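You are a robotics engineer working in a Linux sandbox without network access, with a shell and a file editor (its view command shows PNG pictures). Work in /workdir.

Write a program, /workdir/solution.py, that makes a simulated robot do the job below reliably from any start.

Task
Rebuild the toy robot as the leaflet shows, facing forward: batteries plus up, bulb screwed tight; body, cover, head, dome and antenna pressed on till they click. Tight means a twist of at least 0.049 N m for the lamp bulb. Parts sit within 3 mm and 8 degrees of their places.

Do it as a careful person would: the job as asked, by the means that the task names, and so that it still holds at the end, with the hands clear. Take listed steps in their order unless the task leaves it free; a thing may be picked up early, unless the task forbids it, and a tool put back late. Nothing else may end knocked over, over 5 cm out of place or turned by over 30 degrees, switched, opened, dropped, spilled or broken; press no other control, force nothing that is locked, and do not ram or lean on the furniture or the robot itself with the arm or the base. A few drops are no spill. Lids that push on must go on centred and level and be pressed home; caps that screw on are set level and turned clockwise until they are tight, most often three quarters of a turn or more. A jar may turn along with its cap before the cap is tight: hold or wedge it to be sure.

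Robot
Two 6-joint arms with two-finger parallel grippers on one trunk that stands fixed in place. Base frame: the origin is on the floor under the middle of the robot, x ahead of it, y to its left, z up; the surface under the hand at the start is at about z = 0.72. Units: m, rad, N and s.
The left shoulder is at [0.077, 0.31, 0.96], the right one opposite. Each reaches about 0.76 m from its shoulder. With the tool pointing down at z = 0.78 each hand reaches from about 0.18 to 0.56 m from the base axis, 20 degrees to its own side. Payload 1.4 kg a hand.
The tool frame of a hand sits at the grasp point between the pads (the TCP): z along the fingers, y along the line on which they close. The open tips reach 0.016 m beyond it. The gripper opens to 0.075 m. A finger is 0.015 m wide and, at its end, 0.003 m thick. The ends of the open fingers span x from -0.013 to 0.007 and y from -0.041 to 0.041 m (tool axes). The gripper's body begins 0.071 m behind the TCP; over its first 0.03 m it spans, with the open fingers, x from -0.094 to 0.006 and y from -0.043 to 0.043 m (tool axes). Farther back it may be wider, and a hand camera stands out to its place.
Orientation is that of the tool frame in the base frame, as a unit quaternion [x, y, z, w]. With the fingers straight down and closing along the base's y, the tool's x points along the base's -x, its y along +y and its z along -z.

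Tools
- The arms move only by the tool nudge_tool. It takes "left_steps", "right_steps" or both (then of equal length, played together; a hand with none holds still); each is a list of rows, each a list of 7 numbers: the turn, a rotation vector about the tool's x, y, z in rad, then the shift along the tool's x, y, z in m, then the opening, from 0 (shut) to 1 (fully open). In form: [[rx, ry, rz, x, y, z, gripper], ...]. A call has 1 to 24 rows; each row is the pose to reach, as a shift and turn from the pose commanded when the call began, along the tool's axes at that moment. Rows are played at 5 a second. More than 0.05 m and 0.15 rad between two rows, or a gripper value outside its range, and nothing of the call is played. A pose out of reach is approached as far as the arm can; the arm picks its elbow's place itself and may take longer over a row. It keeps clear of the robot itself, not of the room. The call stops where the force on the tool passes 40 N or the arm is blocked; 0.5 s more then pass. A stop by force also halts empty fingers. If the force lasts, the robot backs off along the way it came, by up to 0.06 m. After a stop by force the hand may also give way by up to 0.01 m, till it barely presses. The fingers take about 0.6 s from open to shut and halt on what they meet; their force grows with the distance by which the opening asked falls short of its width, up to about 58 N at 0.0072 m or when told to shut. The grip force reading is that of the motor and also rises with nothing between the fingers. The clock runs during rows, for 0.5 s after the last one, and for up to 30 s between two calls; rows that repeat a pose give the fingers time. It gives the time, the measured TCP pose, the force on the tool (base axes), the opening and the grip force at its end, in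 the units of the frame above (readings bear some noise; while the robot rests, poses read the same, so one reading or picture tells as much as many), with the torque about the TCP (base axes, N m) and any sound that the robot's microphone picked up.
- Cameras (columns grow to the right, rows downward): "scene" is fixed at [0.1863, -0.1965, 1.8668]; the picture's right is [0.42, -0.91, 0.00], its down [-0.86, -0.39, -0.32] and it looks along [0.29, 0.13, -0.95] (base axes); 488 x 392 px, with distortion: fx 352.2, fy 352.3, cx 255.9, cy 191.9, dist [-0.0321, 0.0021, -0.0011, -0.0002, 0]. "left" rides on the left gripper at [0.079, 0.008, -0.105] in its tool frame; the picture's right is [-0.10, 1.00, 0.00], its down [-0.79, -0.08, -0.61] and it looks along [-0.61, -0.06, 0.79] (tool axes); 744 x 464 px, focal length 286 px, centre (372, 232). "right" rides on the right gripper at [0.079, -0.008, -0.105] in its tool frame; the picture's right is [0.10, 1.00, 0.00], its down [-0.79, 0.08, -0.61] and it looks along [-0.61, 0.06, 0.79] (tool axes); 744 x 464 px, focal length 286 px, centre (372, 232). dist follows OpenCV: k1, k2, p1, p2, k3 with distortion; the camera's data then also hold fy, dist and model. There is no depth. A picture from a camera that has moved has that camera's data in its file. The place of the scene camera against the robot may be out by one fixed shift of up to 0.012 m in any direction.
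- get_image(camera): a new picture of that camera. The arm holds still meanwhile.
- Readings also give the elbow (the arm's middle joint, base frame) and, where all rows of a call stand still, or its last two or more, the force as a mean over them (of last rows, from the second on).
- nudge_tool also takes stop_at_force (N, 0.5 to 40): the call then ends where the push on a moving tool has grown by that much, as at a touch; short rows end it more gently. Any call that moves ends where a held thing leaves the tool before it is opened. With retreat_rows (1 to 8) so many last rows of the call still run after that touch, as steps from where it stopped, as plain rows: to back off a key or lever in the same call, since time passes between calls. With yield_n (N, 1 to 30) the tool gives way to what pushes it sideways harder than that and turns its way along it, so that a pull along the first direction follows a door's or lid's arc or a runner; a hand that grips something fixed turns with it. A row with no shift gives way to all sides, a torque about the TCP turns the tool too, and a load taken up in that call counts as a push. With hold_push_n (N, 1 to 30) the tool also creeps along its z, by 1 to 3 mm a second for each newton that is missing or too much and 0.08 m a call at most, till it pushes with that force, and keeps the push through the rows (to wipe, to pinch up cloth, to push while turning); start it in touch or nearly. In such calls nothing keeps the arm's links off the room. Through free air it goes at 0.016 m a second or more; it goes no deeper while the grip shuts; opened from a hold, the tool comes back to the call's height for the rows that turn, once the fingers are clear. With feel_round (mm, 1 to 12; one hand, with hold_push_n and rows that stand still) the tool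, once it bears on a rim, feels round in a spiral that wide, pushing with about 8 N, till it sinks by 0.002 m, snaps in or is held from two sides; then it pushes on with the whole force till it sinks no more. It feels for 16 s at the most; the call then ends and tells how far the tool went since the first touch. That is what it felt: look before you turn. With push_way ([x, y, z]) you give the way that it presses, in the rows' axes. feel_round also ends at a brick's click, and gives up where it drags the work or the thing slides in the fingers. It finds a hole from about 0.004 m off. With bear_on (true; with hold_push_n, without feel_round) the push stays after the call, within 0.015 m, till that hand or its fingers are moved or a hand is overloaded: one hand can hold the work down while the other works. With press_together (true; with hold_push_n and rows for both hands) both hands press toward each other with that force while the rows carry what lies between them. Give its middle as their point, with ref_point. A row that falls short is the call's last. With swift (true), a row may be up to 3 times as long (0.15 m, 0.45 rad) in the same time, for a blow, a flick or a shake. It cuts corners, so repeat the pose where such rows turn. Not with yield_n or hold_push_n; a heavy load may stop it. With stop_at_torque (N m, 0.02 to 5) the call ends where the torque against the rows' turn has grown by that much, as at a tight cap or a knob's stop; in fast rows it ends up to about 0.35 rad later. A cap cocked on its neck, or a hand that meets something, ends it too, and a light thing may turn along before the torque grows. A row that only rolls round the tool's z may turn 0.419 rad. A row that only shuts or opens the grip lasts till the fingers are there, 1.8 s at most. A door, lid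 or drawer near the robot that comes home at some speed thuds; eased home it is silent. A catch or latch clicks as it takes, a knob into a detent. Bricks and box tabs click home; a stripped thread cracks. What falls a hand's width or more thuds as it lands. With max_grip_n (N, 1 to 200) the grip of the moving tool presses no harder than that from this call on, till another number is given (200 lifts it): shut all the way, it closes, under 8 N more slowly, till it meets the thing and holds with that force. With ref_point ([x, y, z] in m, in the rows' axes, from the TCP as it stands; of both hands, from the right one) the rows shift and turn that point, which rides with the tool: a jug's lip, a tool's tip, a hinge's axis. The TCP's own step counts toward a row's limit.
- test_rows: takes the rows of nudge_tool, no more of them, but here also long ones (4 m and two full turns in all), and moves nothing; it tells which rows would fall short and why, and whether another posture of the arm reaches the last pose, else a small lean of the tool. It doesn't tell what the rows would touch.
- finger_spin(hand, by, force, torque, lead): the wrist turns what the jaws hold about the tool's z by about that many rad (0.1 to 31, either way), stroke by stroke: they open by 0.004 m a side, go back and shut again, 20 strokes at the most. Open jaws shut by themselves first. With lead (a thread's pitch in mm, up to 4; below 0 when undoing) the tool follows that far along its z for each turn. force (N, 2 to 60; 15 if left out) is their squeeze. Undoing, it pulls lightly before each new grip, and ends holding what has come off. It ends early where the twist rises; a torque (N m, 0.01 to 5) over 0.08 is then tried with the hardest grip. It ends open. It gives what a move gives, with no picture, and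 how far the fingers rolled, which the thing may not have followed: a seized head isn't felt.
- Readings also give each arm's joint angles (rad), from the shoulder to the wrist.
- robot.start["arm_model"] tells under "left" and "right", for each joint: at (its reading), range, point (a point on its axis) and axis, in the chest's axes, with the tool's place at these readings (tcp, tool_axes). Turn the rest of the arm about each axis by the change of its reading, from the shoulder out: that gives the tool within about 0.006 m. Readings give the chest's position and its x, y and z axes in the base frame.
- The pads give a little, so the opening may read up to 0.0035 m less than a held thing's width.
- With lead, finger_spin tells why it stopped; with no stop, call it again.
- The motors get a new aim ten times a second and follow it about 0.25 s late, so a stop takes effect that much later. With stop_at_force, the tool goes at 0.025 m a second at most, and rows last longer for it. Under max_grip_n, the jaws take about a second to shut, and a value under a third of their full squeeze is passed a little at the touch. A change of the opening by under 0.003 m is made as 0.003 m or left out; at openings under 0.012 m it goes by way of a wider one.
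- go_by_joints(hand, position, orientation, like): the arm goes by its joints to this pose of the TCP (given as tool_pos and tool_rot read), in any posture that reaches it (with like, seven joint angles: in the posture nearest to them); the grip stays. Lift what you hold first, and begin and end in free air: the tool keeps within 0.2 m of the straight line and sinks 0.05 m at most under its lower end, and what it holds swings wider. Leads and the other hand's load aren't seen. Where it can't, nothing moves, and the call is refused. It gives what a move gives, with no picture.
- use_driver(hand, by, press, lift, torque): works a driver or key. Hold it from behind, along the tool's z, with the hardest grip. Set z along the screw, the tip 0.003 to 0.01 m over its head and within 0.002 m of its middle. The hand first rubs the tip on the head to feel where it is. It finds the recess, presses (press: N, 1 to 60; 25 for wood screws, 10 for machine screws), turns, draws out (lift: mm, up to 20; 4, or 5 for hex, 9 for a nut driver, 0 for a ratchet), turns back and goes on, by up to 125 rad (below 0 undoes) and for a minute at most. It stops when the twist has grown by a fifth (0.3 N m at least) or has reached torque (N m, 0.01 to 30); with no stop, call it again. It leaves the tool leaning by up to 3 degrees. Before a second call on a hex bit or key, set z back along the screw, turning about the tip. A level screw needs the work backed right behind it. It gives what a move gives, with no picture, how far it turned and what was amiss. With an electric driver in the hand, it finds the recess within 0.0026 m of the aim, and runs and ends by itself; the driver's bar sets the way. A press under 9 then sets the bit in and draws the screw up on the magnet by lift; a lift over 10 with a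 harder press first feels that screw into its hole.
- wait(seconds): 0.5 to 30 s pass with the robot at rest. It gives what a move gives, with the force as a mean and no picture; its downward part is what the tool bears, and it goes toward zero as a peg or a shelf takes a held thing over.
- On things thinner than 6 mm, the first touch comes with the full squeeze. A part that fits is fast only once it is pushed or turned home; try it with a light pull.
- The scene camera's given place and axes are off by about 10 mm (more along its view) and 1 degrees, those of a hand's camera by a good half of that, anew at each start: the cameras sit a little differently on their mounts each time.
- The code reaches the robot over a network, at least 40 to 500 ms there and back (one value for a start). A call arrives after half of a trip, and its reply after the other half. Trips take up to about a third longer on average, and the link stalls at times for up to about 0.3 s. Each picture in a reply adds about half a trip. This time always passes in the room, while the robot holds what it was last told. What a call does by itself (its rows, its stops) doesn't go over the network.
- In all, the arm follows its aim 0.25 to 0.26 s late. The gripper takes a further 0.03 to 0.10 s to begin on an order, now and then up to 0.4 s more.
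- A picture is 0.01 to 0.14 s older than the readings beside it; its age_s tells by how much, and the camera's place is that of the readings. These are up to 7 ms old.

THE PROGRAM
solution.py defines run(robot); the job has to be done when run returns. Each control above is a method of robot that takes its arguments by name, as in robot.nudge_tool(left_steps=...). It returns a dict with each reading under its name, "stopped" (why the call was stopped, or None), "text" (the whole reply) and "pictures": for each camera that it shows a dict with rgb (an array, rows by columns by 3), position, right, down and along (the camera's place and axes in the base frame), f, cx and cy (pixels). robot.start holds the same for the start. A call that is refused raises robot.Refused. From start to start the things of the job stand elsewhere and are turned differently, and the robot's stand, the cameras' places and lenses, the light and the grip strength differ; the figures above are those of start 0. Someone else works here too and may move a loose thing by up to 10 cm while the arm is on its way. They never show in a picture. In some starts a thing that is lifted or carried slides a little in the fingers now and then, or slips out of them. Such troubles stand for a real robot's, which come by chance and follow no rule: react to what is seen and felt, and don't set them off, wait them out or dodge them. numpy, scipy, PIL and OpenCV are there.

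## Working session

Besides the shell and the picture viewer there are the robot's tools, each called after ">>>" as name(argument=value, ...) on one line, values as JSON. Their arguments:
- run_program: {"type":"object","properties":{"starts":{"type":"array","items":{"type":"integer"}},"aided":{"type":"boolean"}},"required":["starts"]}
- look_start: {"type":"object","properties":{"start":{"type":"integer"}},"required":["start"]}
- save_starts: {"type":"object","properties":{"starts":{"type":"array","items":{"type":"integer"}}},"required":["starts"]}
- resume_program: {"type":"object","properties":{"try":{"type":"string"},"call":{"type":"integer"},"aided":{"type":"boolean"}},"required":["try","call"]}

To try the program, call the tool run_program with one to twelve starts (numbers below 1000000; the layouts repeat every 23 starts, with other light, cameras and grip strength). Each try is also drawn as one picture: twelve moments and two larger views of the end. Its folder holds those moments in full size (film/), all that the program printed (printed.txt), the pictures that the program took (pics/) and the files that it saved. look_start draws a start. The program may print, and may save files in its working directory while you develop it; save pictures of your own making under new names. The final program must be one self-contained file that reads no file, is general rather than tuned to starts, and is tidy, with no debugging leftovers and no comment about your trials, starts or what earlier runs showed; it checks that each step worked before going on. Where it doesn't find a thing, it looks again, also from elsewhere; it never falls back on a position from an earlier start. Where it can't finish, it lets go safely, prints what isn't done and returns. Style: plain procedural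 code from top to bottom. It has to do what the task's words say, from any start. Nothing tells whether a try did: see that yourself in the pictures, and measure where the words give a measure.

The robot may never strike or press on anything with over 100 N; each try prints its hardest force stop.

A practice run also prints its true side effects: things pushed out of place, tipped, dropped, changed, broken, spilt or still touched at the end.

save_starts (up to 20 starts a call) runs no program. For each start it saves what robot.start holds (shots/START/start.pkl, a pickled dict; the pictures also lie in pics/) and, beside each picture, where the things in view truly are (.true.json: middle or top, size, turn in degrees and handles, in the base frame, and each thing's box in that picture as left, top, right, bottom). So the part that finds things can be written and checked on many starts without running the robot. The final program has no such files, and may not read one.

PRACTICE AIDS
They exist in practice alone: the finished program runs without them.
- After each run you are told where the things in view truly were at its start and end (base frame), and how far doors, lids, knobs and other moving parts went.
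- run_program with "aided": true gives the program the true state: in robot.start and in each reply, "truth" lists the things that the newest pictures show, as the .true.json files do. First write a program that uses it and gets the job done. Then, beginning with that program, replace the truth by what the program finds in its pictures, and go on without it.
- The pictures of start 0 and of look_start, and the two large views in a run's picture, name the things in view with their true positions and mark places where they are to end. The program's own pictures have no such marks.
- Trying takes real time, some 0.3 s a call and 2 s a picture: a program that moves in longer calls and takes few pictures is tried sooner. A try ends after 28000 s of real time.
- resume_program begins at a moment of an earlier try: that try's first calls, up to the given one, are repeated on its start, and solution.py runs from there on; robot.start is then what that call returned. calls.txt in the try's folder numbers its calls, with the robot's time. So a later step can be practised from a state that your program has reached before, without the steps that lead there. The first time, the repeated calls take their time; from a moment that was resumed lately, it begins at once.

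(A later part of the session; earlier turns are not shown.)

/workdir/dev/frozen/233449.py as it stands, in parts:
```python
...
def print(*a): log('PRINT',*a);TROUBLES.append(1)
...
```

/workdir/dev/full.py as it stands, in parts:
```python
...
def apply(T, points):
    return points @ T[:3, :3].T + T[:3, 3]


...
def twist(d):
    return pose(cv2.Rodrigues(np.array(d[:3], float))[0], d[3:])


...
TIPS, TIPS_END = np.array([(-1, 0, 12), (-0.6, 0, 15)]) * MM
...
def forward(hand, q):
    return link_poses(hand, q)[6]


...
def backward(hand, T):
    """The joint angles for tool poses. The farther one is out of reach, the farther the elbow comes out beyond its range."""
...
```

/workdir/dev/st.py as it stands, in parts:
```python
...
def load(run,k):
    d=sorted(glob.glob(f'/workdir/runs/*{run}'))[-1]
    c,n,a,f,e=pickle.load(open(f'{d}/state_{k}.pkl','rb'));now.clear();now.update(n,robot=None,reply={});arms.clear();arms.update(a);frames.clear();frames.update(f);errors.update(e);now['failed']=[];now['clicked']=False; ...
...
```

View /workdir/runs/026_start90/film.png

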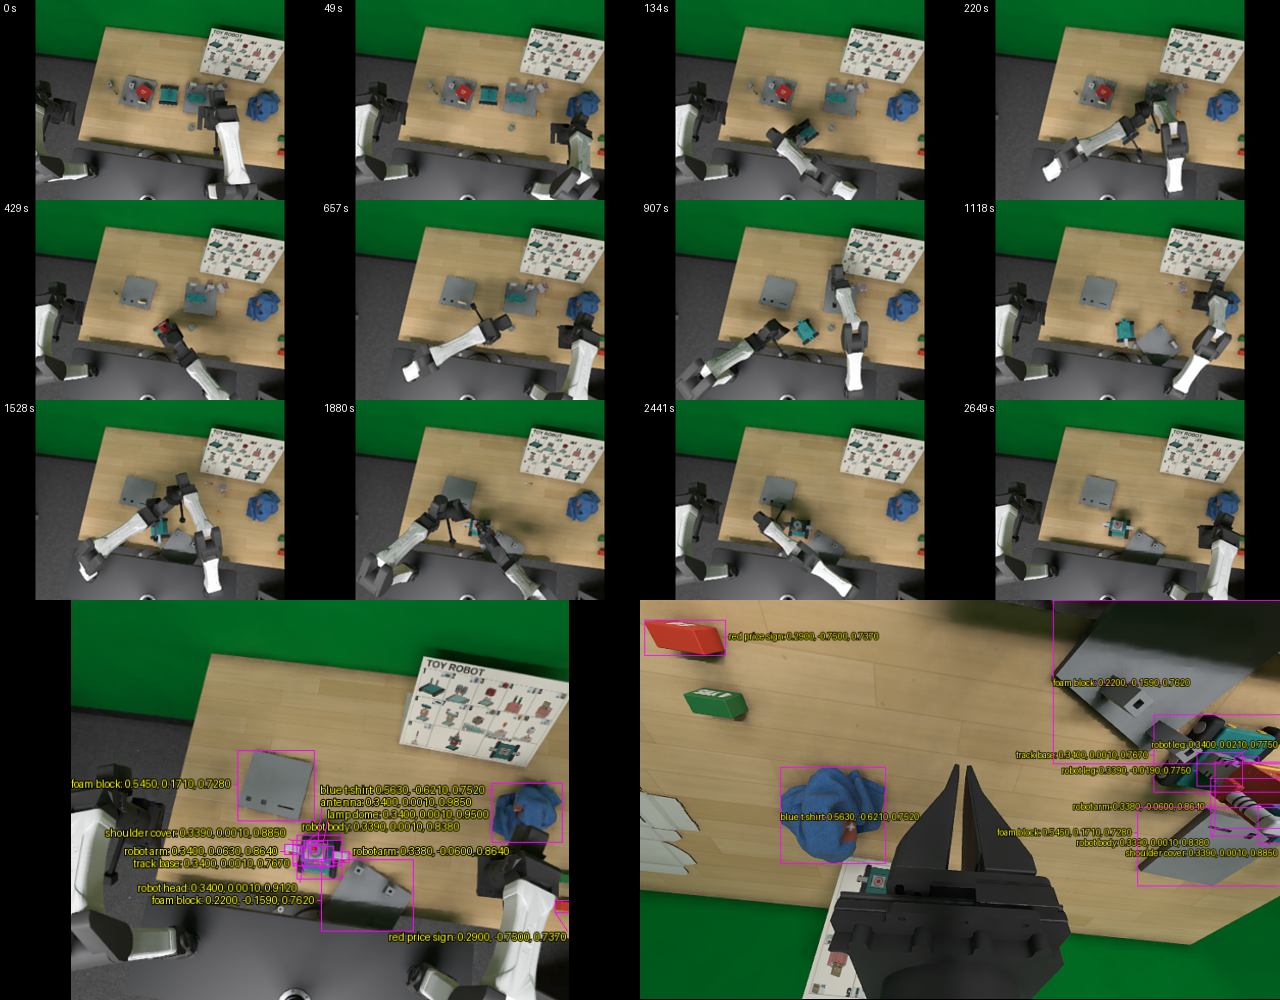

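```bash
cd /workdir; export OMP_NUM_THREADS=1 OPENBLAS_NUM_THREADS=1; sed -n '/STEP 8/,/^\[458 /p' runs/026_start90/log.txt | cut -c1-210; python dev/see.py 026_start90 438 445 448 454 456 457 2>&1 | tail -3; grep -h "check_hold arm" runs/026_*/log.txt | cut -c1-130 | head -50
```

```text
[433 879s] ======== STEP 8 ('arm', 'cover', (51.1, 0, -44), 0)
[433 879s] locate 
[433 879s]  inspect arm 1
[434 879s]   TEXT test_rows every row is in reach
[435 885s]   aim_camera: right dist 0.167 tilt 40
[436 885s]   look: r rack=0.92 tray=0.88 arm 1=0.79
[436 885s]  inspect: arm 1 True doubt 1.6 rivals 0 est [616, -160, 780] y-88 t2 true [620, -165, 779] y-90 t2
[436 885s] locate: arm 1
[436 885s] plan: arm 1 cost 2.8 right w40 lean 31>30 last True to [ 0.28 -0.08  0.83] pad [11. -3. 82.]
[436 885s] take_hold arm 1
[438 887s]  TEXT test_rows every row is in reach
[440 891s]  look: r arm 1=0.89 rack=0.89 arm 2=0.77
[441 894s]   glide: [-0.1 0.0 -0.4 0.1 -1.4 1.1] F[-1.6, 0.1, -0.1]
[441 894s]  bring 1 [-0.0 0.1 -1.1 7.9 -3.1 -14.1] > [-0.1 0.0 -0.4 0.1 -1.4 1.1]
[442 897s]  glide: [-0.1 0.2 -0.4 0.1 -2.5 -2.2] F[-1.9, 0.5, -0.3]
[444 902s]  bring 2 [-0.1 0.2 -0.4 0.1 -2.5 -2.2] > [0.0 -0.3 -0.3 3.4 -0.8 4.6]
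[445 908s] take_hold: width 40.9/40.0 force 22.4 off [0.1 -0.1 -0.1 -3.9 -0.0 -1.8]
[446 910s] glide: [0.5 -2.0 -0.1 6.5 0.6 17.0] F[1.7, -0.1, -3.5]
[447 913s] dip: -17.0 z 825.4 F[6.9, 1.5, -1.8]
[448 913s] look: r arm 1=0.76
[448 913s] check_hold arm 1 0.76 moved [1.4 -1.9 -1.2 -1.0 -0.3 0.9] w40.7 est [611, -161, 795] y-87 t1 true [614, -167, 794] y-89 t0
[448 913s] plan: arm 1 cost 3.7 right w41 lean 29>28 last True to [ 0.28 -0.08  0.83] pad [11. -7. 79.]
[448 913s] put_in arm 1
[449 913s]  TEXT test_rows every row is in reach
[451 919s]  TEXT test_rows every row is in reach
[454 929s]  try_poses arm 1 27 moved [3.2 0.6 -0.5 0.3 7.2 2.9]
[454 929s]  try_poses arm 1 1530 moved [60.8 0.9 -3.0 0.4 28.5 15.7]
[454 929s]  look: r arm 1=0.86
[454 929s] PRINT Trouble: the arm sits another way in the jaws.
[454 929s] recover 
[454 929s] plan: arm 1 cost 0.5 right w41 lean 28>36 last True to [ 0.28 -0.08  0.83] pad [11.  0. 85.]
[454 929s] put_in arm 1
[455 929s]  TEXT test_rows every row is in reach
[457 938s]  look: r arm 1=0.74
[457 938s]  check_hold arm 1 0.74 moved [0.5 1.4 -0.5 -0.2 0.1 0.6] w39.6 est [266, -89, 891] y-134 t1 true [273, -90, 891] y-136 t2
[458 938s]  TEXT test_rows every row is in reach
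[479 873s] check_hold arm 2 0.76 moved [0.8 0.3 0.6 -1.4 -0.1 1.3] w39.4 est [616, -284, 810] y-91 t2 true [620, -271, 809] y-90 t
[485 887s]  check_hold arm 2 0.81 moved [0.1 0.1 -0.1 -0.0 0.0 0.0] w39.4 est [273, -88, 894] y-135 t0 true [275, -83, 894] y-134 
[536 978s] check_hold arm 1 0.80 moved [0.2 0.1 0.3 -1.1 0.0 0.8] w39.2 est [623, -178, 823] y-92 t3 true [624, -164, 823] y-90 t3
[540 985s]  check_hold arm 1 0.83 moved [-0.3 -0.9 -0.3 0.1 -0.1 0.6] w39.2 est [388, -18, 890] y16 t1 true [390, -14, 890] y17 t1
[440 744s] check_hold arm 1 0.77 moved [0.7 0.3 0.5 -0.4 0.1 1.1] w39.1 est [627, -214, 809] y-89 t2 true [620, -215, 809] y-89 t2
[448 763s]  check_hold arm 1 0.77 moved [-0.0 0.2 -0.1 -0.2 -0.1 0.3] w39.1 est [268, -92, 892] y-135 t0 true [263, -90, 892] y-13
[497 843s] check_hold arm 2 0.75 moved [0.3 1.0 0.8 -0.9 0.1 2.0] w39.1 est [628, -321, 809] y-90 t1 true [620, -321, 809] y-90 t2
[501 850s]  check_hold arm 2 0.78 moved [-0.0 -1.5 -0.2 1.0 -0.0 -1.4] w39.1 est [385, -25, 894] y15 t2 true [381, -27, 893] y15 t
[602 1093s] check_hold arm 1 0.76 moved [-0.5 1.2 -1.3 -0.6 0.2 1.3] w17.4 est [568, -330, 807] y-89 t1 true [570, -321, 807] y-88
[606 1100s]  check_hold arm 1 0.79 moved [-0.1 0.5 0.2 -0.4 0.0 0.2] w17.4 est [273, -91, 890] y-135 t1 true [270, -90, 891] y-134
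[653 1172s] check_hold arm 2 0.65 moved [-0.4 -4.2 0.6 -1.8 0.0 0.9] w17.4 est [573, -227, 810] y-90 t3 true [572, -216, 811] y-89
[657 1180s]  check_hold arm 2 0.76 moved [0.4 1.5 0.2 0.8 -0.1 -1.1] w17.4 est [388, -22, 893] y15 t2 true [384, -18, 893] y17 t3
[472 906s] check_hold arm 1 0.80 moved [0.6 -0.3 0.3 -0.0 0.0 -0.0] w39.2 est [566, -162, 806] y-89 t2 true [570, -166, 805] y-90 
[476 915s]  check_hold arm 1 0.81 moved [0.1 0.3 -0.1 -0.2 -0.0 0.2] w39.2 est [273, -90, 892] y-134 t0 true [278, -90, 892] y-135
[530 1024s] check_hold arm 2 0.60 moved [0.3 -1.9 0.5 -2.5 0.0 1.2] w17.6 est [566, -270, 805] y-90 t1 true [569, -271, 805] y-90 
[536 1043s]  check_hold arm 2 0.68 moved [0.2 0.2 -0.4 -0.2 0.0 0.2] w17.6 est [391, -21, 891] y16 t0 true [397, -23, 891] y15 t1
[450 829s] check_hold arm 1 0.75 moved [0.9 1.3 0.4 -2.4 0.1 2.8] w39.0 est [632, -307, 808] y-89 t1 true [620, -316, 808] y-89 t1
[458 849s]  check_hold arm 1 0.75 moved [-0.3 0.4 -0.3 -0.4 -0.1 0.6] w39.0 est [270, -92, 890] y-134 t0 true [263, -92, 891] y-13
[508 940s] check_hold arm 2 0.77 moved [-0.2 0.7 -0.5 -1.7 -0.1 2.1] w39.1 est [633, -412, 809] y-87 t2 true [620, -421, 808] y-89
[512 949s]  check_hold arm 2 0.82 moved [0.1 -2.1 -0.0 1.3 0.0 -1.5] w39.1 est [386, -24, 893] y16 t3 true [383, -31, 893] y14 t0
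[527 968s] check_hold arm 1 0.78 moved [-0.1 -0.4 0.0 -0.4 0.2 0.9] w39.1 est [626, -212, 809] y-89 t2 true [620, -216, 809] y-90 
[533 981s]  check_hold arm 1 0.76 moved [-0.0 0.6 -0.1 -0.5 0.0 0.5] w39.1 est [269, -88, 892] y-135 t1 true [266, -88, 893] y-136
[596 1094s] check_hold arm 2 0.78 moved [-0.5 0.4 -0.2 -0.3 0.2 1.2] w39.1 est [626, -317, 808] y-89 t2 true [620, -321, 807] y-90
[600 1102s]  check_hold arm 2 0.81 moved [0.2 -1.8 0.0 1.0 -0.0 -1.4] w39.1 est [384, -22, 894] y15 t2 true [382, -25, 893] y14 t1
[458 849s] check_hold arm 2 0.81 moved [0.2 0.2 0.7 -1.2 0.1 1.4] w39.0 est [606, -321, 807] y-92 t2 true [611, -324, 806] y-92 t2
[465 866s]  check_hold arm 2 0.81 moved [-0.1 0.1 -0.2 0.0 -0.0 0.0] w39.0 est [271, -89, 893] y-135 t0 true [276, -92, 893] y-135
[517 967s] check_hold arm 1 0.79 moved [2.6 -0.1 -1.1 -1.3 0.0 0.8] w39.5 est [610, -218, 810] y-91 t1 true [615, -220, 809] y-91 
[521 974s]  check_hold arm 1 0.82 moved [-0.0 -0.7 -0.2 -0.0 -0.0 0.7] w39.5 est [384, -24, 890] y15 t1 true [391, -30, 890] y15 t
[440 785s] check_hold arm 1 0.80 moved [1.1 0.8 -0.7 -1.9 0.2 1.8] w38.9 est [630, -263, 812] y-88 t1 true [622, -266, 812] y-88 t
[446 798s]  check_hold arm 1 0.78 moved [-0.2 0.5 -0.2 -0.4 -0.1 0.7] w38.9 est [267, -89, 891] y-135 t0 true [262, -87, 892] y-13
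[502 903s] check_hold arm 2 0.77 moved [0.4 0.5 -0.1 -1.2 0.2 1.5] w38.9 est [630, -369, 809] y-90 t1 true [621, -371, 809] y-90 t
[506 911s]  check_hold arm 2 0.85 moved [-0.2 -2.1 -0.3 1.3 -0.1 -1.6] w38.9 est [388, -20, 894] y16 t3 true [385, -22, 893] y15 t
[448 913s] check_hold arm 1 0.76 moved [1.4 -1.9 -1.2 -1.0 -0.3 0.9] w40.7 est [611, -161, 795] y-87 t1 true [614, -167, 794] y-89
[457 938s]  check_hold arm 1 0.74 moved [0.5 1.4 -0.5 -0.2 0.1 0.6] w39.6 est [266, -89, 891] y-134 t1 true [273, -90, 891] y-136 
[731 1492s] check_hold arm 2 0.67 moved [-1.6 -2.4 -0.3 -1.0 0.2 0.8] w17.4 est [263, -222, 825] y-118 t2 true [267, -220, 826] y-
[735 1501s]  check_hold arm 2 0.73 moved [-0.1 1.2 0.2 0.1 0.2 -1.0] w17.4 est [395, 19, 895] y15 t1 true [403, 18, 894] y13 t2
[462 833s] check_hold arm 2 0.79 moved [0.6 0.2 0.7 -1.0 0.0 1.2] w39.1 est [620, -279, 813] y-91 t2 true [623, -270, 813] y-90 t2
[466 842s]  check_hold arm 2 0.82 moved [-0.3 0.3 -0.3 -0.3 -0.1 0.5] w39.1 est [273, -86, 893] y-135 t0 true [275, -83, 893] y-13
[532 964s] check_hold arm 1 0.79 moved [1.7 0.1 -0.8 -1.1 0.1 1.0] w39.1 est [618, -176, 807] y-91 t1 true [621, -165, 809] y-89 t
[536 971s]  check_hold arm 1 0.82 moved [0.1 -1.7 -0.0 0.8 0.0 -0.6] w39.1 est [390, -21, 891] y15 t2 true [391, -19, 890] y16 t1
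```

View /workdir/tmp/m.png

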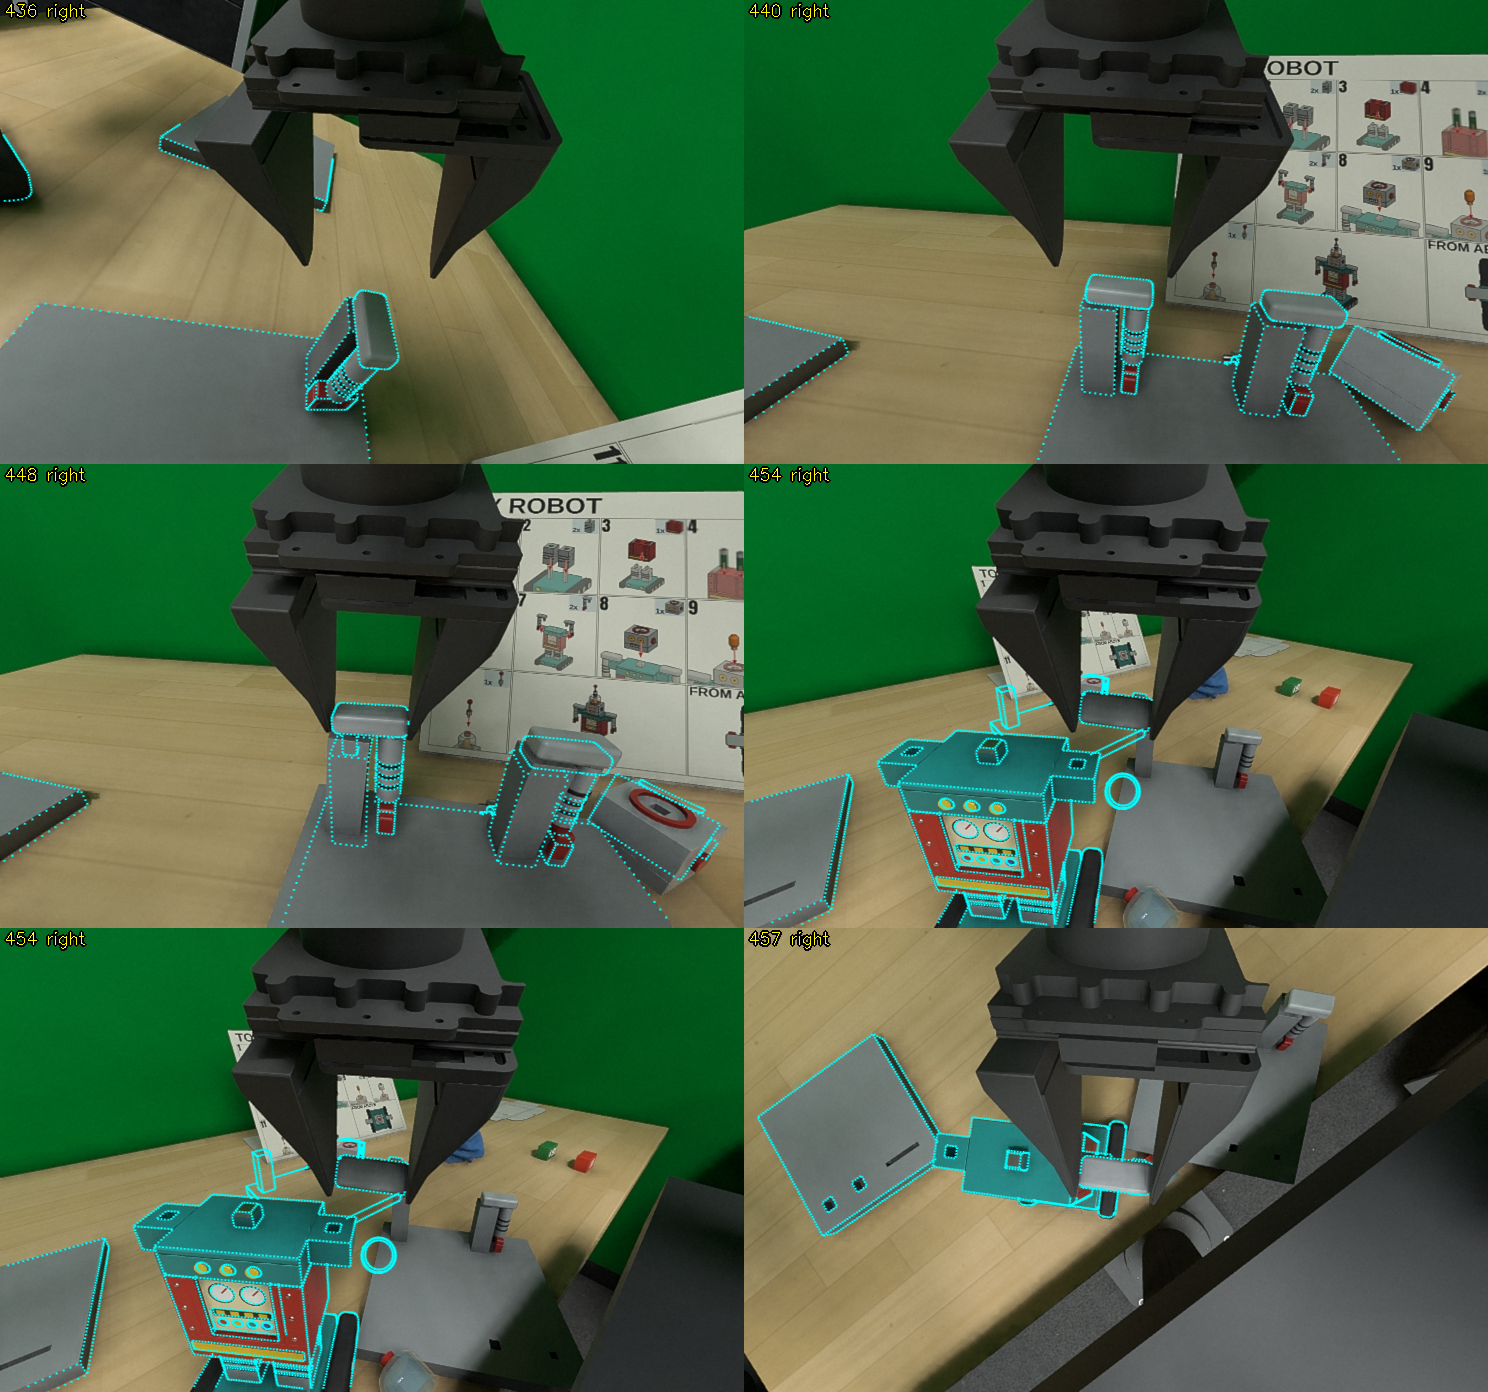

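```bash
cd /workdir; export OMP_NUM_THREADS=1 OPENBLAS_NUM_THREADS=1; cat > tmp/a.py <<'E'
exec(open('dev/st.py').read())
import sys
run,h,a,b=sys.argv[1],sys.argv[2],int(sys.argv[3]),int(sys.argv[4])
REC,SNAP=pickle.load(open(f'runs/{run}/rec.pkl','rb'))
for r,n in zip(REC,REC[1:]):
    if a<=r[0]<=b and r[1]!='get_image':
        aim,q,bias=n[4][h];rows=r[2].get(h+'_steps',[])
        aims=[backward(h,forward(h,r[4][h][0])@twist(x[:6])) for x in rows]
        print(r[0],r[5],len(rows),'q',np.round(q,3),'lead',np.round((aim-q)*1e3),'peak lead',np.round((aims[-2]-q)*1e3) if len(aims)>1 else '','tips',np.round(apply(forward(h,q),TIPS)*1e3,1),r[3][h+'_ft_force'])
E
python tmp/a.py 026_start90 right 439 453; python tmp/a.py 026_start69 right 470 479; grep -h -B3 "check_hold" runs/02[46]_*/log.txt | grep -E "dip: -" | cut -c1-100
```

```text
439 go 16 q [0.24 0.92 1.07 0.65 0.06 0.24] lead [-3. -8.  4. -5.  3. 10.] peak lead [ -8.  20. -10.   9.  12.  19.] tips [ 609.8 -165.9  837.5] [3.7, 0.7, 1.3]
441 glide 8 q [0.23 0.97 1.03 0.63 0.06 0.24] lead [-2. -6. -5.  1.  5.  5.] peak lead [ -7.  23. -19. -12.  15.  14.] tips [ 617.5 -167.5  822.5] [-1.6, 0.1, -0.1]
442 glide 8 q [0.23 1.01 0.98 0.63 0.06 0.24] lead [-4. -1. -2. -4.  4.  3.] peak lead [ -9.  28. -16.  -3.  13.  10.] tips [ 624.9 -165.7  813.6] [-1.9, 0.5, -0.3]
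443 inch 8 q [0.23 1.01 0.98 0.63 0.06 0.24] lead [-3. -4.  2. -4. -0.  1.] peak lead [ -8.  -3.  16. -17.  -0.   1.] tips [ 625.6 -166.4  813.5] [3.1, 2.4, 0.4]
444 inch 8 q [0.23 1.01 1.01 0.62 0.06 0.24] lead [ -0.  -4. -20.   5.   8.   1.] peak lead [ -0.  -4.  -1. -10.  17.   1.] tips [ 621.5 -167.2  806.8] [-5.8, -1.1, -1.3]
445 take_hold 1 q [0.23 1.01 1.   0.61 0.06 0.24] lead [ -1.  -4. -17.   5.   7.   1.] peak lead  tips [ 622.4 -167.   807.8] [-1.1, 0.9, -1.2]
446 glide 10 q [0.24 1.01 0.95 0.71 0.06 0.24] lead [ -2. -29. -16.  -6.   1.   1.] peak lead [ -3. -58. -31.   7.   1.  -0.] tips [ 615.7 -167.4  821.1] [1.7, -0.1, -3.5]
447 dip 8 q [0.23 1.   0.95 0.71 0.06 0.24] lead [  0. -32.  -6.  -4.   2.   1.] peak lead [  0. -61.  -6.  -4.   2.   1.] tips [ 615.9 -167.3  823.3] [6.9, 1.5, -1.8]
471 glide 8 q [ 0.04  0.95  0.99  0.72 -0.01  0.11] lead [-1.  8. -8.  5.  1. -1.] peak lead [ -3.  36. -22.  -8.  11.  -3.] tips [ 622.5 -269.   838.1] [-1.8, -0.1, 0.5]
472 inch 8 q [ 0.04  0.95  0.99  0.72 -0.01  0.11] lead [-1.  6. -6.  2.  1. -1.] peak lead [-1. 34. -6. 15. 10. -1.] tips [ 622.2 -268.9  837.6] [2.7, -0.2, -0.3]
473 inch 8 q [ 0.04  0.96  0.99  0.72 -0.    0.11] lead [-0. -3. -6. -4. -4. -3.] peak lead [-0. 34. -6. 13.  8. -3.] tips [ 620.1 -269.9  832.8] [0.8, 0.7, -0.5]
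474 glide 8 q [ 0.04  0.99  0.97  0.7  -0.    0.11] lead [ -0.   6. -13.   8.  -2.  -1.] peak lead [  0.  35. -27.  -5. -12.  -6.] tips [ 627.5 -269.2  823.1] [-3.3, 0.4, -0.5]
475 inch 8 q [ 0.04  0.99  0.99  0.69 -0.01  0.11] lead [  0.  -3. -14.   3.  -2.  -3.] peak lead [  0.  -3.   0. -10. -12.  -3.] tips [ 624.7 -269.3  817.7] [-4.4, -0.6, -1.9]
476 inch 8 q [ 0.04  0.99  0.98  0.69 -0.01  0.11] lead [-1. -3. -2. -2. -2.  1.] peak lead [ -1.  -3. -16.  -2. -12.   1.] tips [ 627.2 -268.5  820.7] [6.0, 1.0, 0.0]
477 take_hold 1 q [ 0.04  0.99  0.98  0.69 -0.01  0.11] lead [-1. -3. -3. -2. -2.  1.] peak lead  tips [ 627.2 -268.8  820.7] [4.6, 0.8, 0.1]
478 glide 11 q [ 0.05  0.97  0.9   0.79 -0.01  0.11] lead [-1. -2. -9.  1. -1. -1.] peak lead [ -2. -31. -23.  15.  -2.  -2.] tips [ 627.7 -268.3  851.5] [7.7, 0.6, 1.8]
[560 1194s] dip: -10.4 z 833.8 F[-7.4, -1.0, -0.9]
[440 816s] dip: -7.4 z 841.6 F[5.4, 0.6, 0.9]
[68 92s] dip: -7.5 z 812.0 F[0.2, 0.0, -5.5]
[447 913s] dip: -17.0 z 825.4 F[6.9, 1.5, -1.8]Traceback (most recent call last):
  File "/workdir/tmp/a.py", line 9, in <module>
    print(r[0],r[5],len(rows),'q',np.round(q,3),'lead',np.round((aim-q)*1e3),'peak lead',np.round((aims[-2]-q)*1e3) if len(aims)>1 else '','tips',np.round(apply(forward(h,q),TIPS)*1e3,1),r[3][h+'_ft_force'])
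                                                                                                                                                                                           ~~~~^^^^^^^^^^^^^^^
KeyError: 'right_ft_force'
```

```bash
cd /workdir; sed -n 1,330p src/g_sight.py
```

```text
# ---------------------------------------------------------------- Seeing where things are

UP, X, Y = (0, 0), 0, 1
WAYS = dict(  # how each kind of thing may lie: an axis, and the degrees by which it is turned about that
    rack=[UP], tray=[UP], base=[UP], body=[(X, 90), (Y, 90), (Y, -90), UP, (X, -90)], cover=[UP, (X, 90), (X, -90)],
    head=[UP, (X, 90), (X, -90), (Y, 90), (Y, -90), (X, 180)], arm=[UP, (X, 90), (X, -90), (Y, 90)],
    panel=[UP, (X, 90), (X, -90)], leg=[UP, (X, 90), (Y, 90)], battery=[UP, (X, 90)], dome=[UP, (X, 90), (X, 137), (X, 180)],
    bulb=[UP, (X, 90)], antenna=[(X, 90)])
TELLS = [  # a colour that gives a kind away, the least and most of it that shows (square mm), and the score that a fit must reach
    ('base', 'teal', 2500, 12000, 0.62), ('body', 'red', 1500, 10000, 0.62), ('cover', 'teal', 1500, 9000, 0.6), ('head', 'red', 25, 800, 0.61),
    ('arm', 'red', 50, 900, 0.63), ('panel', 'cream', 400, 3500, 0.55), ('leg', 'stripe', 50, 1200, 0.65), ('battery', 'green', 80, 800, 0.65),
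    ('dome', 'red', 60, 330, 0.62), ('dome', 'glass', 500, 2500, 0.63), ('bulb', 'orange', 70, 450, 0.5), ('antenna', 'red', 40, 220, 0.56)]
BERTHS = [  # where a kind is kept on its foam (mm)
    ('cover', 'rack', (-30, -3, 16)), ('arm', 'rack', (-75, 65, 21)), ('arm', 'rack', (30, 65, 21)), ('panel', 'tray', (52, -65, 3.5))]
ROUND = ('battery', 'bulb', 'dome', 'antenna')
FOUND, SURE = 0.62, 0.75


def lying(kind, way):
    """The pose of a thing that lies in this way on the ground, with its middle over the origin."""
    R, model = turn(way[0], way[1] * DEG), model_of(kind)
    return shift(-np.r_[apply(R, model['middle'])[:2], apply(R, model['corners'])[:, 2].min()]) @ R


def headings(kind, way, step):
    whole = step if kind in ROUND and way[1] % 180 == 0 else 180 if kind == 'leg' else 360
    return turn(2, np.arange(0, whole, step) * DEG)


@functools.cache
def lookalikes(kind):
    """The turns of a thing that change its looks only in details."""
    cube = [pose(R, np.zeros(3)) for R in np.round(Rotation.create_group('O').as_matrix())]
    turns = dict(head=cube, body=[R for R in cube if R[1, 1]], leg=[turn(2, np.pi / 2)], battery=[turn(0, np.pi)],
                 bulb=[turn(0, np.pi)], rack=[], tray=[], dome=[], antenna=[]).get(kind, [turn(2, np.pi)])
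    centre = shift(dict(head=(0, 0, 0.02), body=(0, 0, 0.035), arm=(0.0223, 0, 0)).get(kind, model_of(kind)['middle'] * [0, 0, 1]))
    return [centre @ R @ inv(centre) for R in turns if angle_of(R) > 0.1]


def evidence(found):
    return (found['score'] - 0.4) * found['shown']


def weigh_rivals(view, name, found, others, rivals):
    """Tries a fit's lookalikes, given as pairs of turn and lag. Gives the best fit and, if that is the same, the rivals still in the race."""
    prior = adjoint(shift(shape(name)['middle'])) @ spread(4, 4) @ adjoint(shift(-shape(name)['middle']))
    fits = [fit(view, shape(name), found['pose'] @ S, prior, others) for S in [np.eye(4)] + [S for S, _ in rivals]]
    lags = [lag + evidence(fits[0]) - evidence(other) for (_, lag), other in zip(rivals, fits[1:])]
    if min(lags, default=0) < -1:
        return fits[1 + np.argmin(lags)], None
    return found, [(S, lag) for (S, _), lag in zip(rivals, lags) if lag < 5 + 0.15 * evidence(fits[0])]


def screens_for(eye, name, point, radius):
    """The grippers and the things that may hide a ball from a camera's pose."""
    screens = [(gripper_screens(round(arms[hand]['width'] / MM)), inv(where(hand)) @ eye, 1 * MM) for hand in SIDE]
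    ray = point - eye[:3, 3]
    for other in known():
        to = middle_of(other) - eye[:3, 3]
        nearest = np.clip(to @ ray / (ray @ ray), 0, 1) * ray
        if other != name and np.linalg.norm(to - nearest) < radius + shape(other)['radius']:
            screens.append((shape(other)['screens'], inv(where(other)) @ eye, -0.7 * MM))
    return screens


def believe(view, model, T, J, found, coarseness=0.25):
    """Hands a fit to the filter. However many edges it rests on, it is good only to a part of a pixel."""
    point = apply(found['pose'], model['middle'])
    pixel, ray = coarseness * point[2] / view['f'], unit(apply(inv(found['pose']), np.zeros(3)) - model['middle'])
    A = adjoint(shift(model['middle']))
    floor = np.diag([model['radius'] ** -2] * 3 + [1.0] * 3)
    floor[3:, 3:] += np.outer(ray, ray) * (point[2] / model['radius']) ** 2
    soften = np.linalg.inv(np.eye(6) + found['information'] @ A @ floor @ A.T * pixel ** 2) * ramp(found['score'], 0.3, 0.8) ** 2
    learn(J, soften @ found['information'], soften @ (found['pull'] + found['information'] @ untwist(inv(T) @ found['pose'])))


def fit_near(view, model, T, prior, others):
    """Fits a model that is expected at T, sliding it into place first where that is in doubt."""
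    A = adjoint(shift(-model['middle']))
    about = A @ prior @ A.T
    scale = view['f'] / apply(T, model['middle'])[2]
    aside = scale * np.sqrt(np.trace((T[:3, :3] @ about[3:, 3:] @ T[:3, :3].T)[:2, :2]))
    turned = scale * model['radius'] * np.sqrt(np.trace(about[:3, :3]) / 6)
    starts = [T] * int(aside < 4) + [start for _, start in slide(view, model, T, 3 * aside + 4, others, 2) if aside > 1.5]
    widths = [width for width in (6, 4) if width < 2 * turned] + [2.5, 1.4, 0.8]
    return max((fit(view, model, start, prior, others, T, widths) for start in starts or [T]), key=lambda found: found['score'])


def might_move(name):
    """What has moved if a thing is not in its place, and by what covariance. A part that is home goes with the whole toy."""
    frame = frames[name]
    if frame['on'] != 'room' and frame.get('home'):
        return might_move(frame['on'])
    flat = np.array([0.02, 0.02, 1]) if frame['resting'] else np.ones(3)
    return name, spread_about(where(name), shape(name)['middle'], 5 * flat, 5 * flat[[2, 2, 0]])


def screens_round(hand, name):
    return screens_for(where(hand + ' camera'), name, middle_of(name), shape(name)['radius'])


def sight(view, hand, name):
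    """Corrects a thing's place by a picture. Gives how well it showed, or None if too little of it is in view."""
    model, frame = shape(name), frames[name]
    T, J = relative(hand + ' camera', name)
    if apply(T, model['middle'])[2] < 0.04:
        return None
    others = screens_round(hand, name)
    shown = outline(view, model, T, others)[2].sum()
    if shown < 9 or shown < 0.25 * outline(view | dict(centre=view['size'] * 5, size=view['size'] * 10), model, T)[2].sum():
        return None
    prior = J @ now['P'] @ J.T + spread(0.1, 0.1)
    found = fit_near(view, model, T, prior, others)
    if frame['on'] != 'room' and not frame.get('home'):
        found['score'] = found['edges']
    elif found['score'] < SURE and (shown > 50 or not frame.get('home')):
        mover, moved = might_move(name)
        second = fit_near(view, model, T, prior + J[:, SPAN[mover]] @ moved @ J[:, SPAN[mover]].T, others)
        if second['score'] > max(FOUND, found['score'] + max(0.07, 3 / shown)) and second['shown'] > 0.7 * shown:
            found = second
            loosen(mover, moved * max(1, angle_of(inv(T) @ found['pose']) / (8 * DEG)) ** 2)
    frame['misses'] = (frame['misses'] + 1) * (found['score'] < 0.45)
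    frame['trust'] = 0 if frame['misses'] else max(frame['trust'], quality(found))
    frame['best'] = max(frame['best'], frame['trust'])
    if frame['misses']:
        return found['score']
    if frame.get('rivals') and 'step' not in frame:
        found, frame['rivals'] = weigh_rivals(view, name, found, others, frame['rivals'])
        if frame['rivals'] is None:
            adopt(view, hand, name, found, frame['on'])
            return found['score']
    believe(view, model, T, J, found)
    rest_on_ground(name)
    return found['score']


def try_poses(name, views, poses):
    """Tries other poses of a thing against the pictures of one or both hands at once, and goes on with one that suits them clearly better."""
    model, before, results = shape(name), beliefs(), []
    screens = {hand: screens_for(where(hand + ' camera'), name, middle_of(name), 2.5 * model['radius']) for hand in views}
    eyes = {hand: inv(where(hand + ' camera')) @ where(frames[name]['on']) for hand in views}
    rough = [sum(score for hand, view in views.items() for score, _ in slide(view, model, eyes[hand] @ T, 4, screens[hand])) for T in poses]
    for k in [None, *np.argsort(rough)[::-1][:4 + len(poses) // 150]]:
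        go_back_to(*before)
        if k is not None:
            put(name, poses[k])
            loosen(name, play_in_jaws(name, 5, 2.5) if frames[name]['on'] in SIDE else spread(0.7, [0.4, 0.4, 1.5]))
        fits, P = {}, now['P'].copy()
        for widths in [(4, 2.5, 1.4)] * (k is not None) + [(2.5, 1.4, 0.8), (1.4, 0.8)]:
            now['P'] = P.copy()
            for hand, view in views.items():
                T, J = relative(hand + ' camera', name)
                fits[hand] = fit(view, model, T, J @ now['P'] @ J.T + spread(0.1, 0.1), screens[hand], None, widths)
                if fits[hand]['shown']:
                    believe(view, model, T, J, fits[hand] | dict(score=SURE))
        weights = np.minimum([found['shown'] for found in fits.values()], 60)
        score = weights @ [found['edges'] for found in fits.values()] / (weights.sum() + 4)
        results.append((score + 0.05, before) if k is None else (score, (P, *beliefs()[1:])))
    go_back_to(*max(results, key=lambda result: result[0])[1])


def other_poses(name, far):
    """Where a part may have got to, by a little or by much: between the pads if it is held, else along the way into its seat."""
    frame = frames[name]
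    if frame['on'] not in SIDE:
        return seat_of(frame['step']) @ rise(np.arange(0, ENTRY[kind_of(name)] + 2 if far else 9, 2) * MM)
    points = [TIPS + (x, 0, z) for x in np.array([-3.5, 0, 3.5]) * MM for z in np.array([-3.5, 0, 3.5]) * MM]
    if far:
        skin = apply(frame['pose'], shape(name)['skin'][:, :3])
        faces = skin[np.abs(np.abs(skin[:, 1]) - frame['width'] / 2) < 2.5 * MM] * [1, 0, 1]
        points += list(np.unique(np.round(faces / 0.006), axis=0) * 0.006)
    angles = np.arange(-180, 180, 12) if far else np.array([-7, 0, 7])
    return [shift(TIPS) @ R @ shift(-point) @ frame['pose'] for R in turn(1, angles * DEG) for point in points[::len(points) // 70 + 1]]


def sight_part(name, views, doubted=False):
    """Corrects the pose of a part that is held or has just been put in, searching ever wider if need be. Gives how well it showed at best."""
    for far in (None, False, True)[doubted:]:
        if far is not None:
            try_poses(name, views, other_poses(name, far))
        before = beliefs()
        scores = [score for hand, view in views.items() for score in [sight(view, hand, name)] if score is not None]
        if not scores or far or (min(scores) > 0.66 if far is None else max(scores) > 0.6):
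            break
        go_back_to(*before)
    frames[name]['misses'] = int(max(scores, default=1) < 0.5)
    return max(scores, default=0.0)


def ground_under(points):
    """The height of the table or of the foam under each point."""
    height = np.full(len(points), TABLE)
    for foam in set(FOAMS) & set(frames):
        height[(np.abs(apply(inv(where(foam)), points)[:, :2]) < [0.1, 0.095]).all(1)] = TABLE + 0.016
    return height


def is_sunk(name):
    """Whether a thing may be standing in a hole of a foam, or on a post."""
    return kind_of(name) in ('battery', 'panel', 'bulb', 'arm') and where(name)[2, 2] > 0.9 and ground_under(middle_of(name)[None])[0] > TABLE


def rest_on_ground(name):
    """Once a thing is seen to lie flat on the table or on foam, tells the filter that it does so exactly."""
    frame, kind, T = frames[name], kind_of(name), where(name)
    if frame['on'] != 'room' or frame['resting'] or is_sunk(name):
        return
    middle, corners = middle_of(name), apply(T, shape(name)['corners'])
    ground = np.full(1, TABLE) if name in FOAMS else ground_under(corners + 0.004 * unit(corners - middle))
    for way in WAYS[kind]:
        flat = lying(kind, way)
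        up = flat[2, :3] if kind not in ROUND else np.r_[np.linalg.norm(flat[2, :2]) * unit(T[2, :2]), flat[2, 2]]
        tilt = np.cross(T[:3, :3] @ up, [0, 0, 1])
        height = ground[0] + apply(flat, shape(name)['middle'])[2]
        if np.ptp(ground) == 0 and T[2, :3] @ up > np.cos(8 * DEG) and abs(height - middle[2]) < (0.03 if name in FOAMS else 0.008):
            wanted = shift([*middle[:2], height]) @ twist([*tilt, 0, 0, 0]) @ shift(-middle) @ T
            slack = 3 if kind in ROUND and way != UP else 0.15
            assume('room', name, wanted, shape(name)['middle'], [slack, slack, 1e3], [1e4, 1e4, 0.4])
            frame['resting'] = True


def ray_point(view, eye, pixel, height):
    """Where a pixel's ray meets a height, and at what depth."""
    ray = eye[:3, :3] @ np.r_[(pixel - view['centre']) / view['f'], 1]
    depth = (height - eye[2, 3]) / min(ray[2], -1e-6)
    return eye[:3, 3] + depth * ray, depth


def loose_patches(view, hand, colour, least, most):
    """The pixels in the middle of those patches of a colour on the table that no known thing accounts for."""
    eye, mask = where(hand + ' camera'), (view['colours'][COLOURS.index(colour)] > 128).astype(np.uint8)
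    plain = colour in ('stripe', 'glass', 'cream')
    covers = [(gripper_screens(round(arms[h]['width'] / MM)), where(h)) for h in SIDE if plain or h == hand]
    covers += [(shape(name)['screens'], where(name)) for name in known() if ('step' in frames[name] or not frames[name]['misses'])
               and (colour == 'glass' if name in FOAMS else plain or COLOURS.index(colour) in shape(name)['skin'][:, 6])]
    covers += [(shape('shop')['screens'], now['shop'])] if 'shop' in now else []
    for screens, T in covers:
        for corners in screens['corners']:
            corners = apply(inv(eye) @ T, corners)
            if corners[:, 2].min() > 0.01:
                ring = cv2.convexHull(np.round(project(view, corners)).astype(np.int32))
                cv2.polylines(cv2.fillConvexPoly(mask, ring, 0), [ring], True, 0, 7)
    mask = cv2.morphologyEx(mask, cv2.MORPH_OPEN if colour == 'glass' else cv2.MORPH_CLOSE, np.ones((13 if colour == 'stripe' else 5,) * 2, np.uint8))
    _, _, boxes, pixels = cv2.connectedComponentsWithStats(mask)
    patches = []
    for area, pixel in sorted(zip(boxes[1:, 4], pixels[1:]), key=lambda patch: -patch[0])[:40]:
        point, depth = ray_point(view, eye, pixel, TABLE + 0.025)
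        area *= (depth / view['f'] / MM) ** 2 * depth / np.linalg.norm(point - eye[:3, 3])
        if least < area < most and 0.19 < point[0] < 0.78 and abs(point[1]) < 0.68 and depth < 0.45:
            patches.append(pixel)
    return patches[:5]


def search(view, hand, name, colour, pixel, least):
    """The best fit of a thing, lying in any of its ways, that puts one of its colours on a pixel; None if none is good."""
    kind, model, eye = kind_of(name), shape(name), where(hand + ' camera')
    point, depth = ray_point(view, eye, pixel, TABLE + 0.025)
    others = screens_for(eye, name, point, 1.5 * model['radius'])
    size = model['radius'] * view['f'] / depth
    telling, tries = model['skin'][model['skin'][:, 6] == COLOURS.index(colour)], []
    for way in WAYS[kind]:
        for T in rise(TABLE + 0.008 * (kind != 'base')) @ headings(kind, way, 15) @ lying(kind, way):
            facing = np.maximum(telling[:, 3:6] @ T[:3, :3].T @ unit(eye[:3, 3] - point), 0) + 1e-6
            spot = apply(T, facing @ telling[:, :3] / facing.sum())
            tries += slide(view, model, inv(eye) @ shift(ray_point(view, eye, pixel, spot[2])[0] - spot) @ T, 0.55 * size + 4, others[:2])
    tries = sorted(tries, key=lambda pair: -pair[0])[:5]
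    tries += [(1, inv(eye) @ where(foam) @ shift(np.multiply(berth, MM))) for kept, foam, berth in BERTHS if kept == kind and foam in frames]
    fits, centre = [], shift(model['middle'])
    for score, T in tries:
        for step in (14 * DEG, 14 * DEG, 7 * DEG) * (kind in ('head', 'body', 'dome')):
            turns = [T @ centre @ turn(axis, s * step) @ inv(centre) for axis in range(3) for s in BOTH]
            score, T = max([(score, T)] + [pair for U in turns for pair in slide(view, model, U, 6, others[:2])], key=lambda pair: pair[0])
        prior = spread_about(eye @ T, model['middle'], 8, 12)
        found = fit(view, model, T, prior, others, None, [w for w in (6, 4) if w < size / 10] + [2.5, 2, 1.4, 0.8])
        points, colours, _ = skin_points(view, model, found['pose'], others, None)
        off = np.linalg.norm(project(view, apply(found['pose'], points[colours == COLOURS.index(colour)])) - pixel, axis=1)
        fits += [found] * int(off.min(initial=1e3) < 0.45 * size and quality(found) > least)
    return max(fits, key=evidence, default=None)


def search_round(view, hand, name):
    """The best fit of a thing that lies as it did, but has been shifted or turned on the table; None if none is good."""
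    model, eye, middle, tries = shape(name), where(hand + ' camera'), middle_of(name), []
    lowest = apply(where(name), model['corners'])[:, 2].min()
    others = screens_for(eye, name, middle, 0.15)
    for x, y in itertools.product(np.arange(-3, 4) * 0.033, repeat=2):
        point = middle + [x, y, 0]
        point[2] += ground_under(point[None])[0] - lowest if name not in FOAMS else 0
        depth = apply(inv(eye), point)[2]
        for R in turn(2, np.array([0, -20, 20]) * DEG)[:(1 if kind_of(name) in ('battery', 'dome') else 3) * (0.05 < depth < 0.4)]:
            tries += slide(view, model, inv(eye) @ shift(point) @ R @ shift(-middle) @ where(name), 0.022 * view['f'] / depth, others)
    fits = [fit(view, model, T, spread_about(eye @ T, model['middle'], [4, 4, 12], 10), others, None, (4, 2.5, 2, 1.4, 0.8))
            for _, T in sorted(tries, key=lambda pair: -pair[0])[:4]]
    return max([found for found in fits if quality(found) > 0.68], key=evidence, default=None)


def quality(found):
    return found['score'] * found['shown'] / (found['shown'] + 3)


def adopt(view, hand, name, found, parent='room'):
    """Takes a thing that a search has found into the filter."""
    eye, rivals = where(hand + ' camera'), [(S, 0) for S in lookalikes(kind_of(name))]
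    others = screens_for(eye, name, apply(eye @ found['pose'], shape(name)['middle']), shape(name)['radius'])
    found, left = weigh_rivals(view, name, found, others, rivals)
    enter(name, 'room', eye @ found['pose'], spread_about(eye @ found['pose'], shape(name)['middle'], 15, 40))
    frames[name].update(rivals=rivals if left is None else left, trust=quality(found), best=quality(found))
    believe(view, shape(name), *relative(hand + ' camera', name), found)
    move_onto(parent, name)
    rest_on_ground(name)
    if name == 'rack':
        now.setdefault('shop', where(name))


def credible(name, found, hand):
    """Whether a fit lies where nothing else is known to be and, unless it is very good, not far from where the thing was once clearly seen."""
    middle = apply(where(hand + ' camera') @ found['pose'], shape(name)['middle'])
    firm = [other for other in known() if other != name and ('step' in frames[other] or trust_in(other) > 0.7)]
    strayed = frames.get(name, {}).get('best', 0) > 0.7 and np.linalg.norm(middle - middle_of(name)) > 0.13
    return all(np.linalg.norm(middle - middle_of(other)) > 0.013 for other in firm) and (quality(found) > 0.7 or not strayed)


def loose(kind):
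    return [name for name in riding('room') if kind_of(name) == kind and 'step' not in frames[name]]


def spot_things(view, hand):
    """Searches a picture for all that is missing, the large things first."""
```

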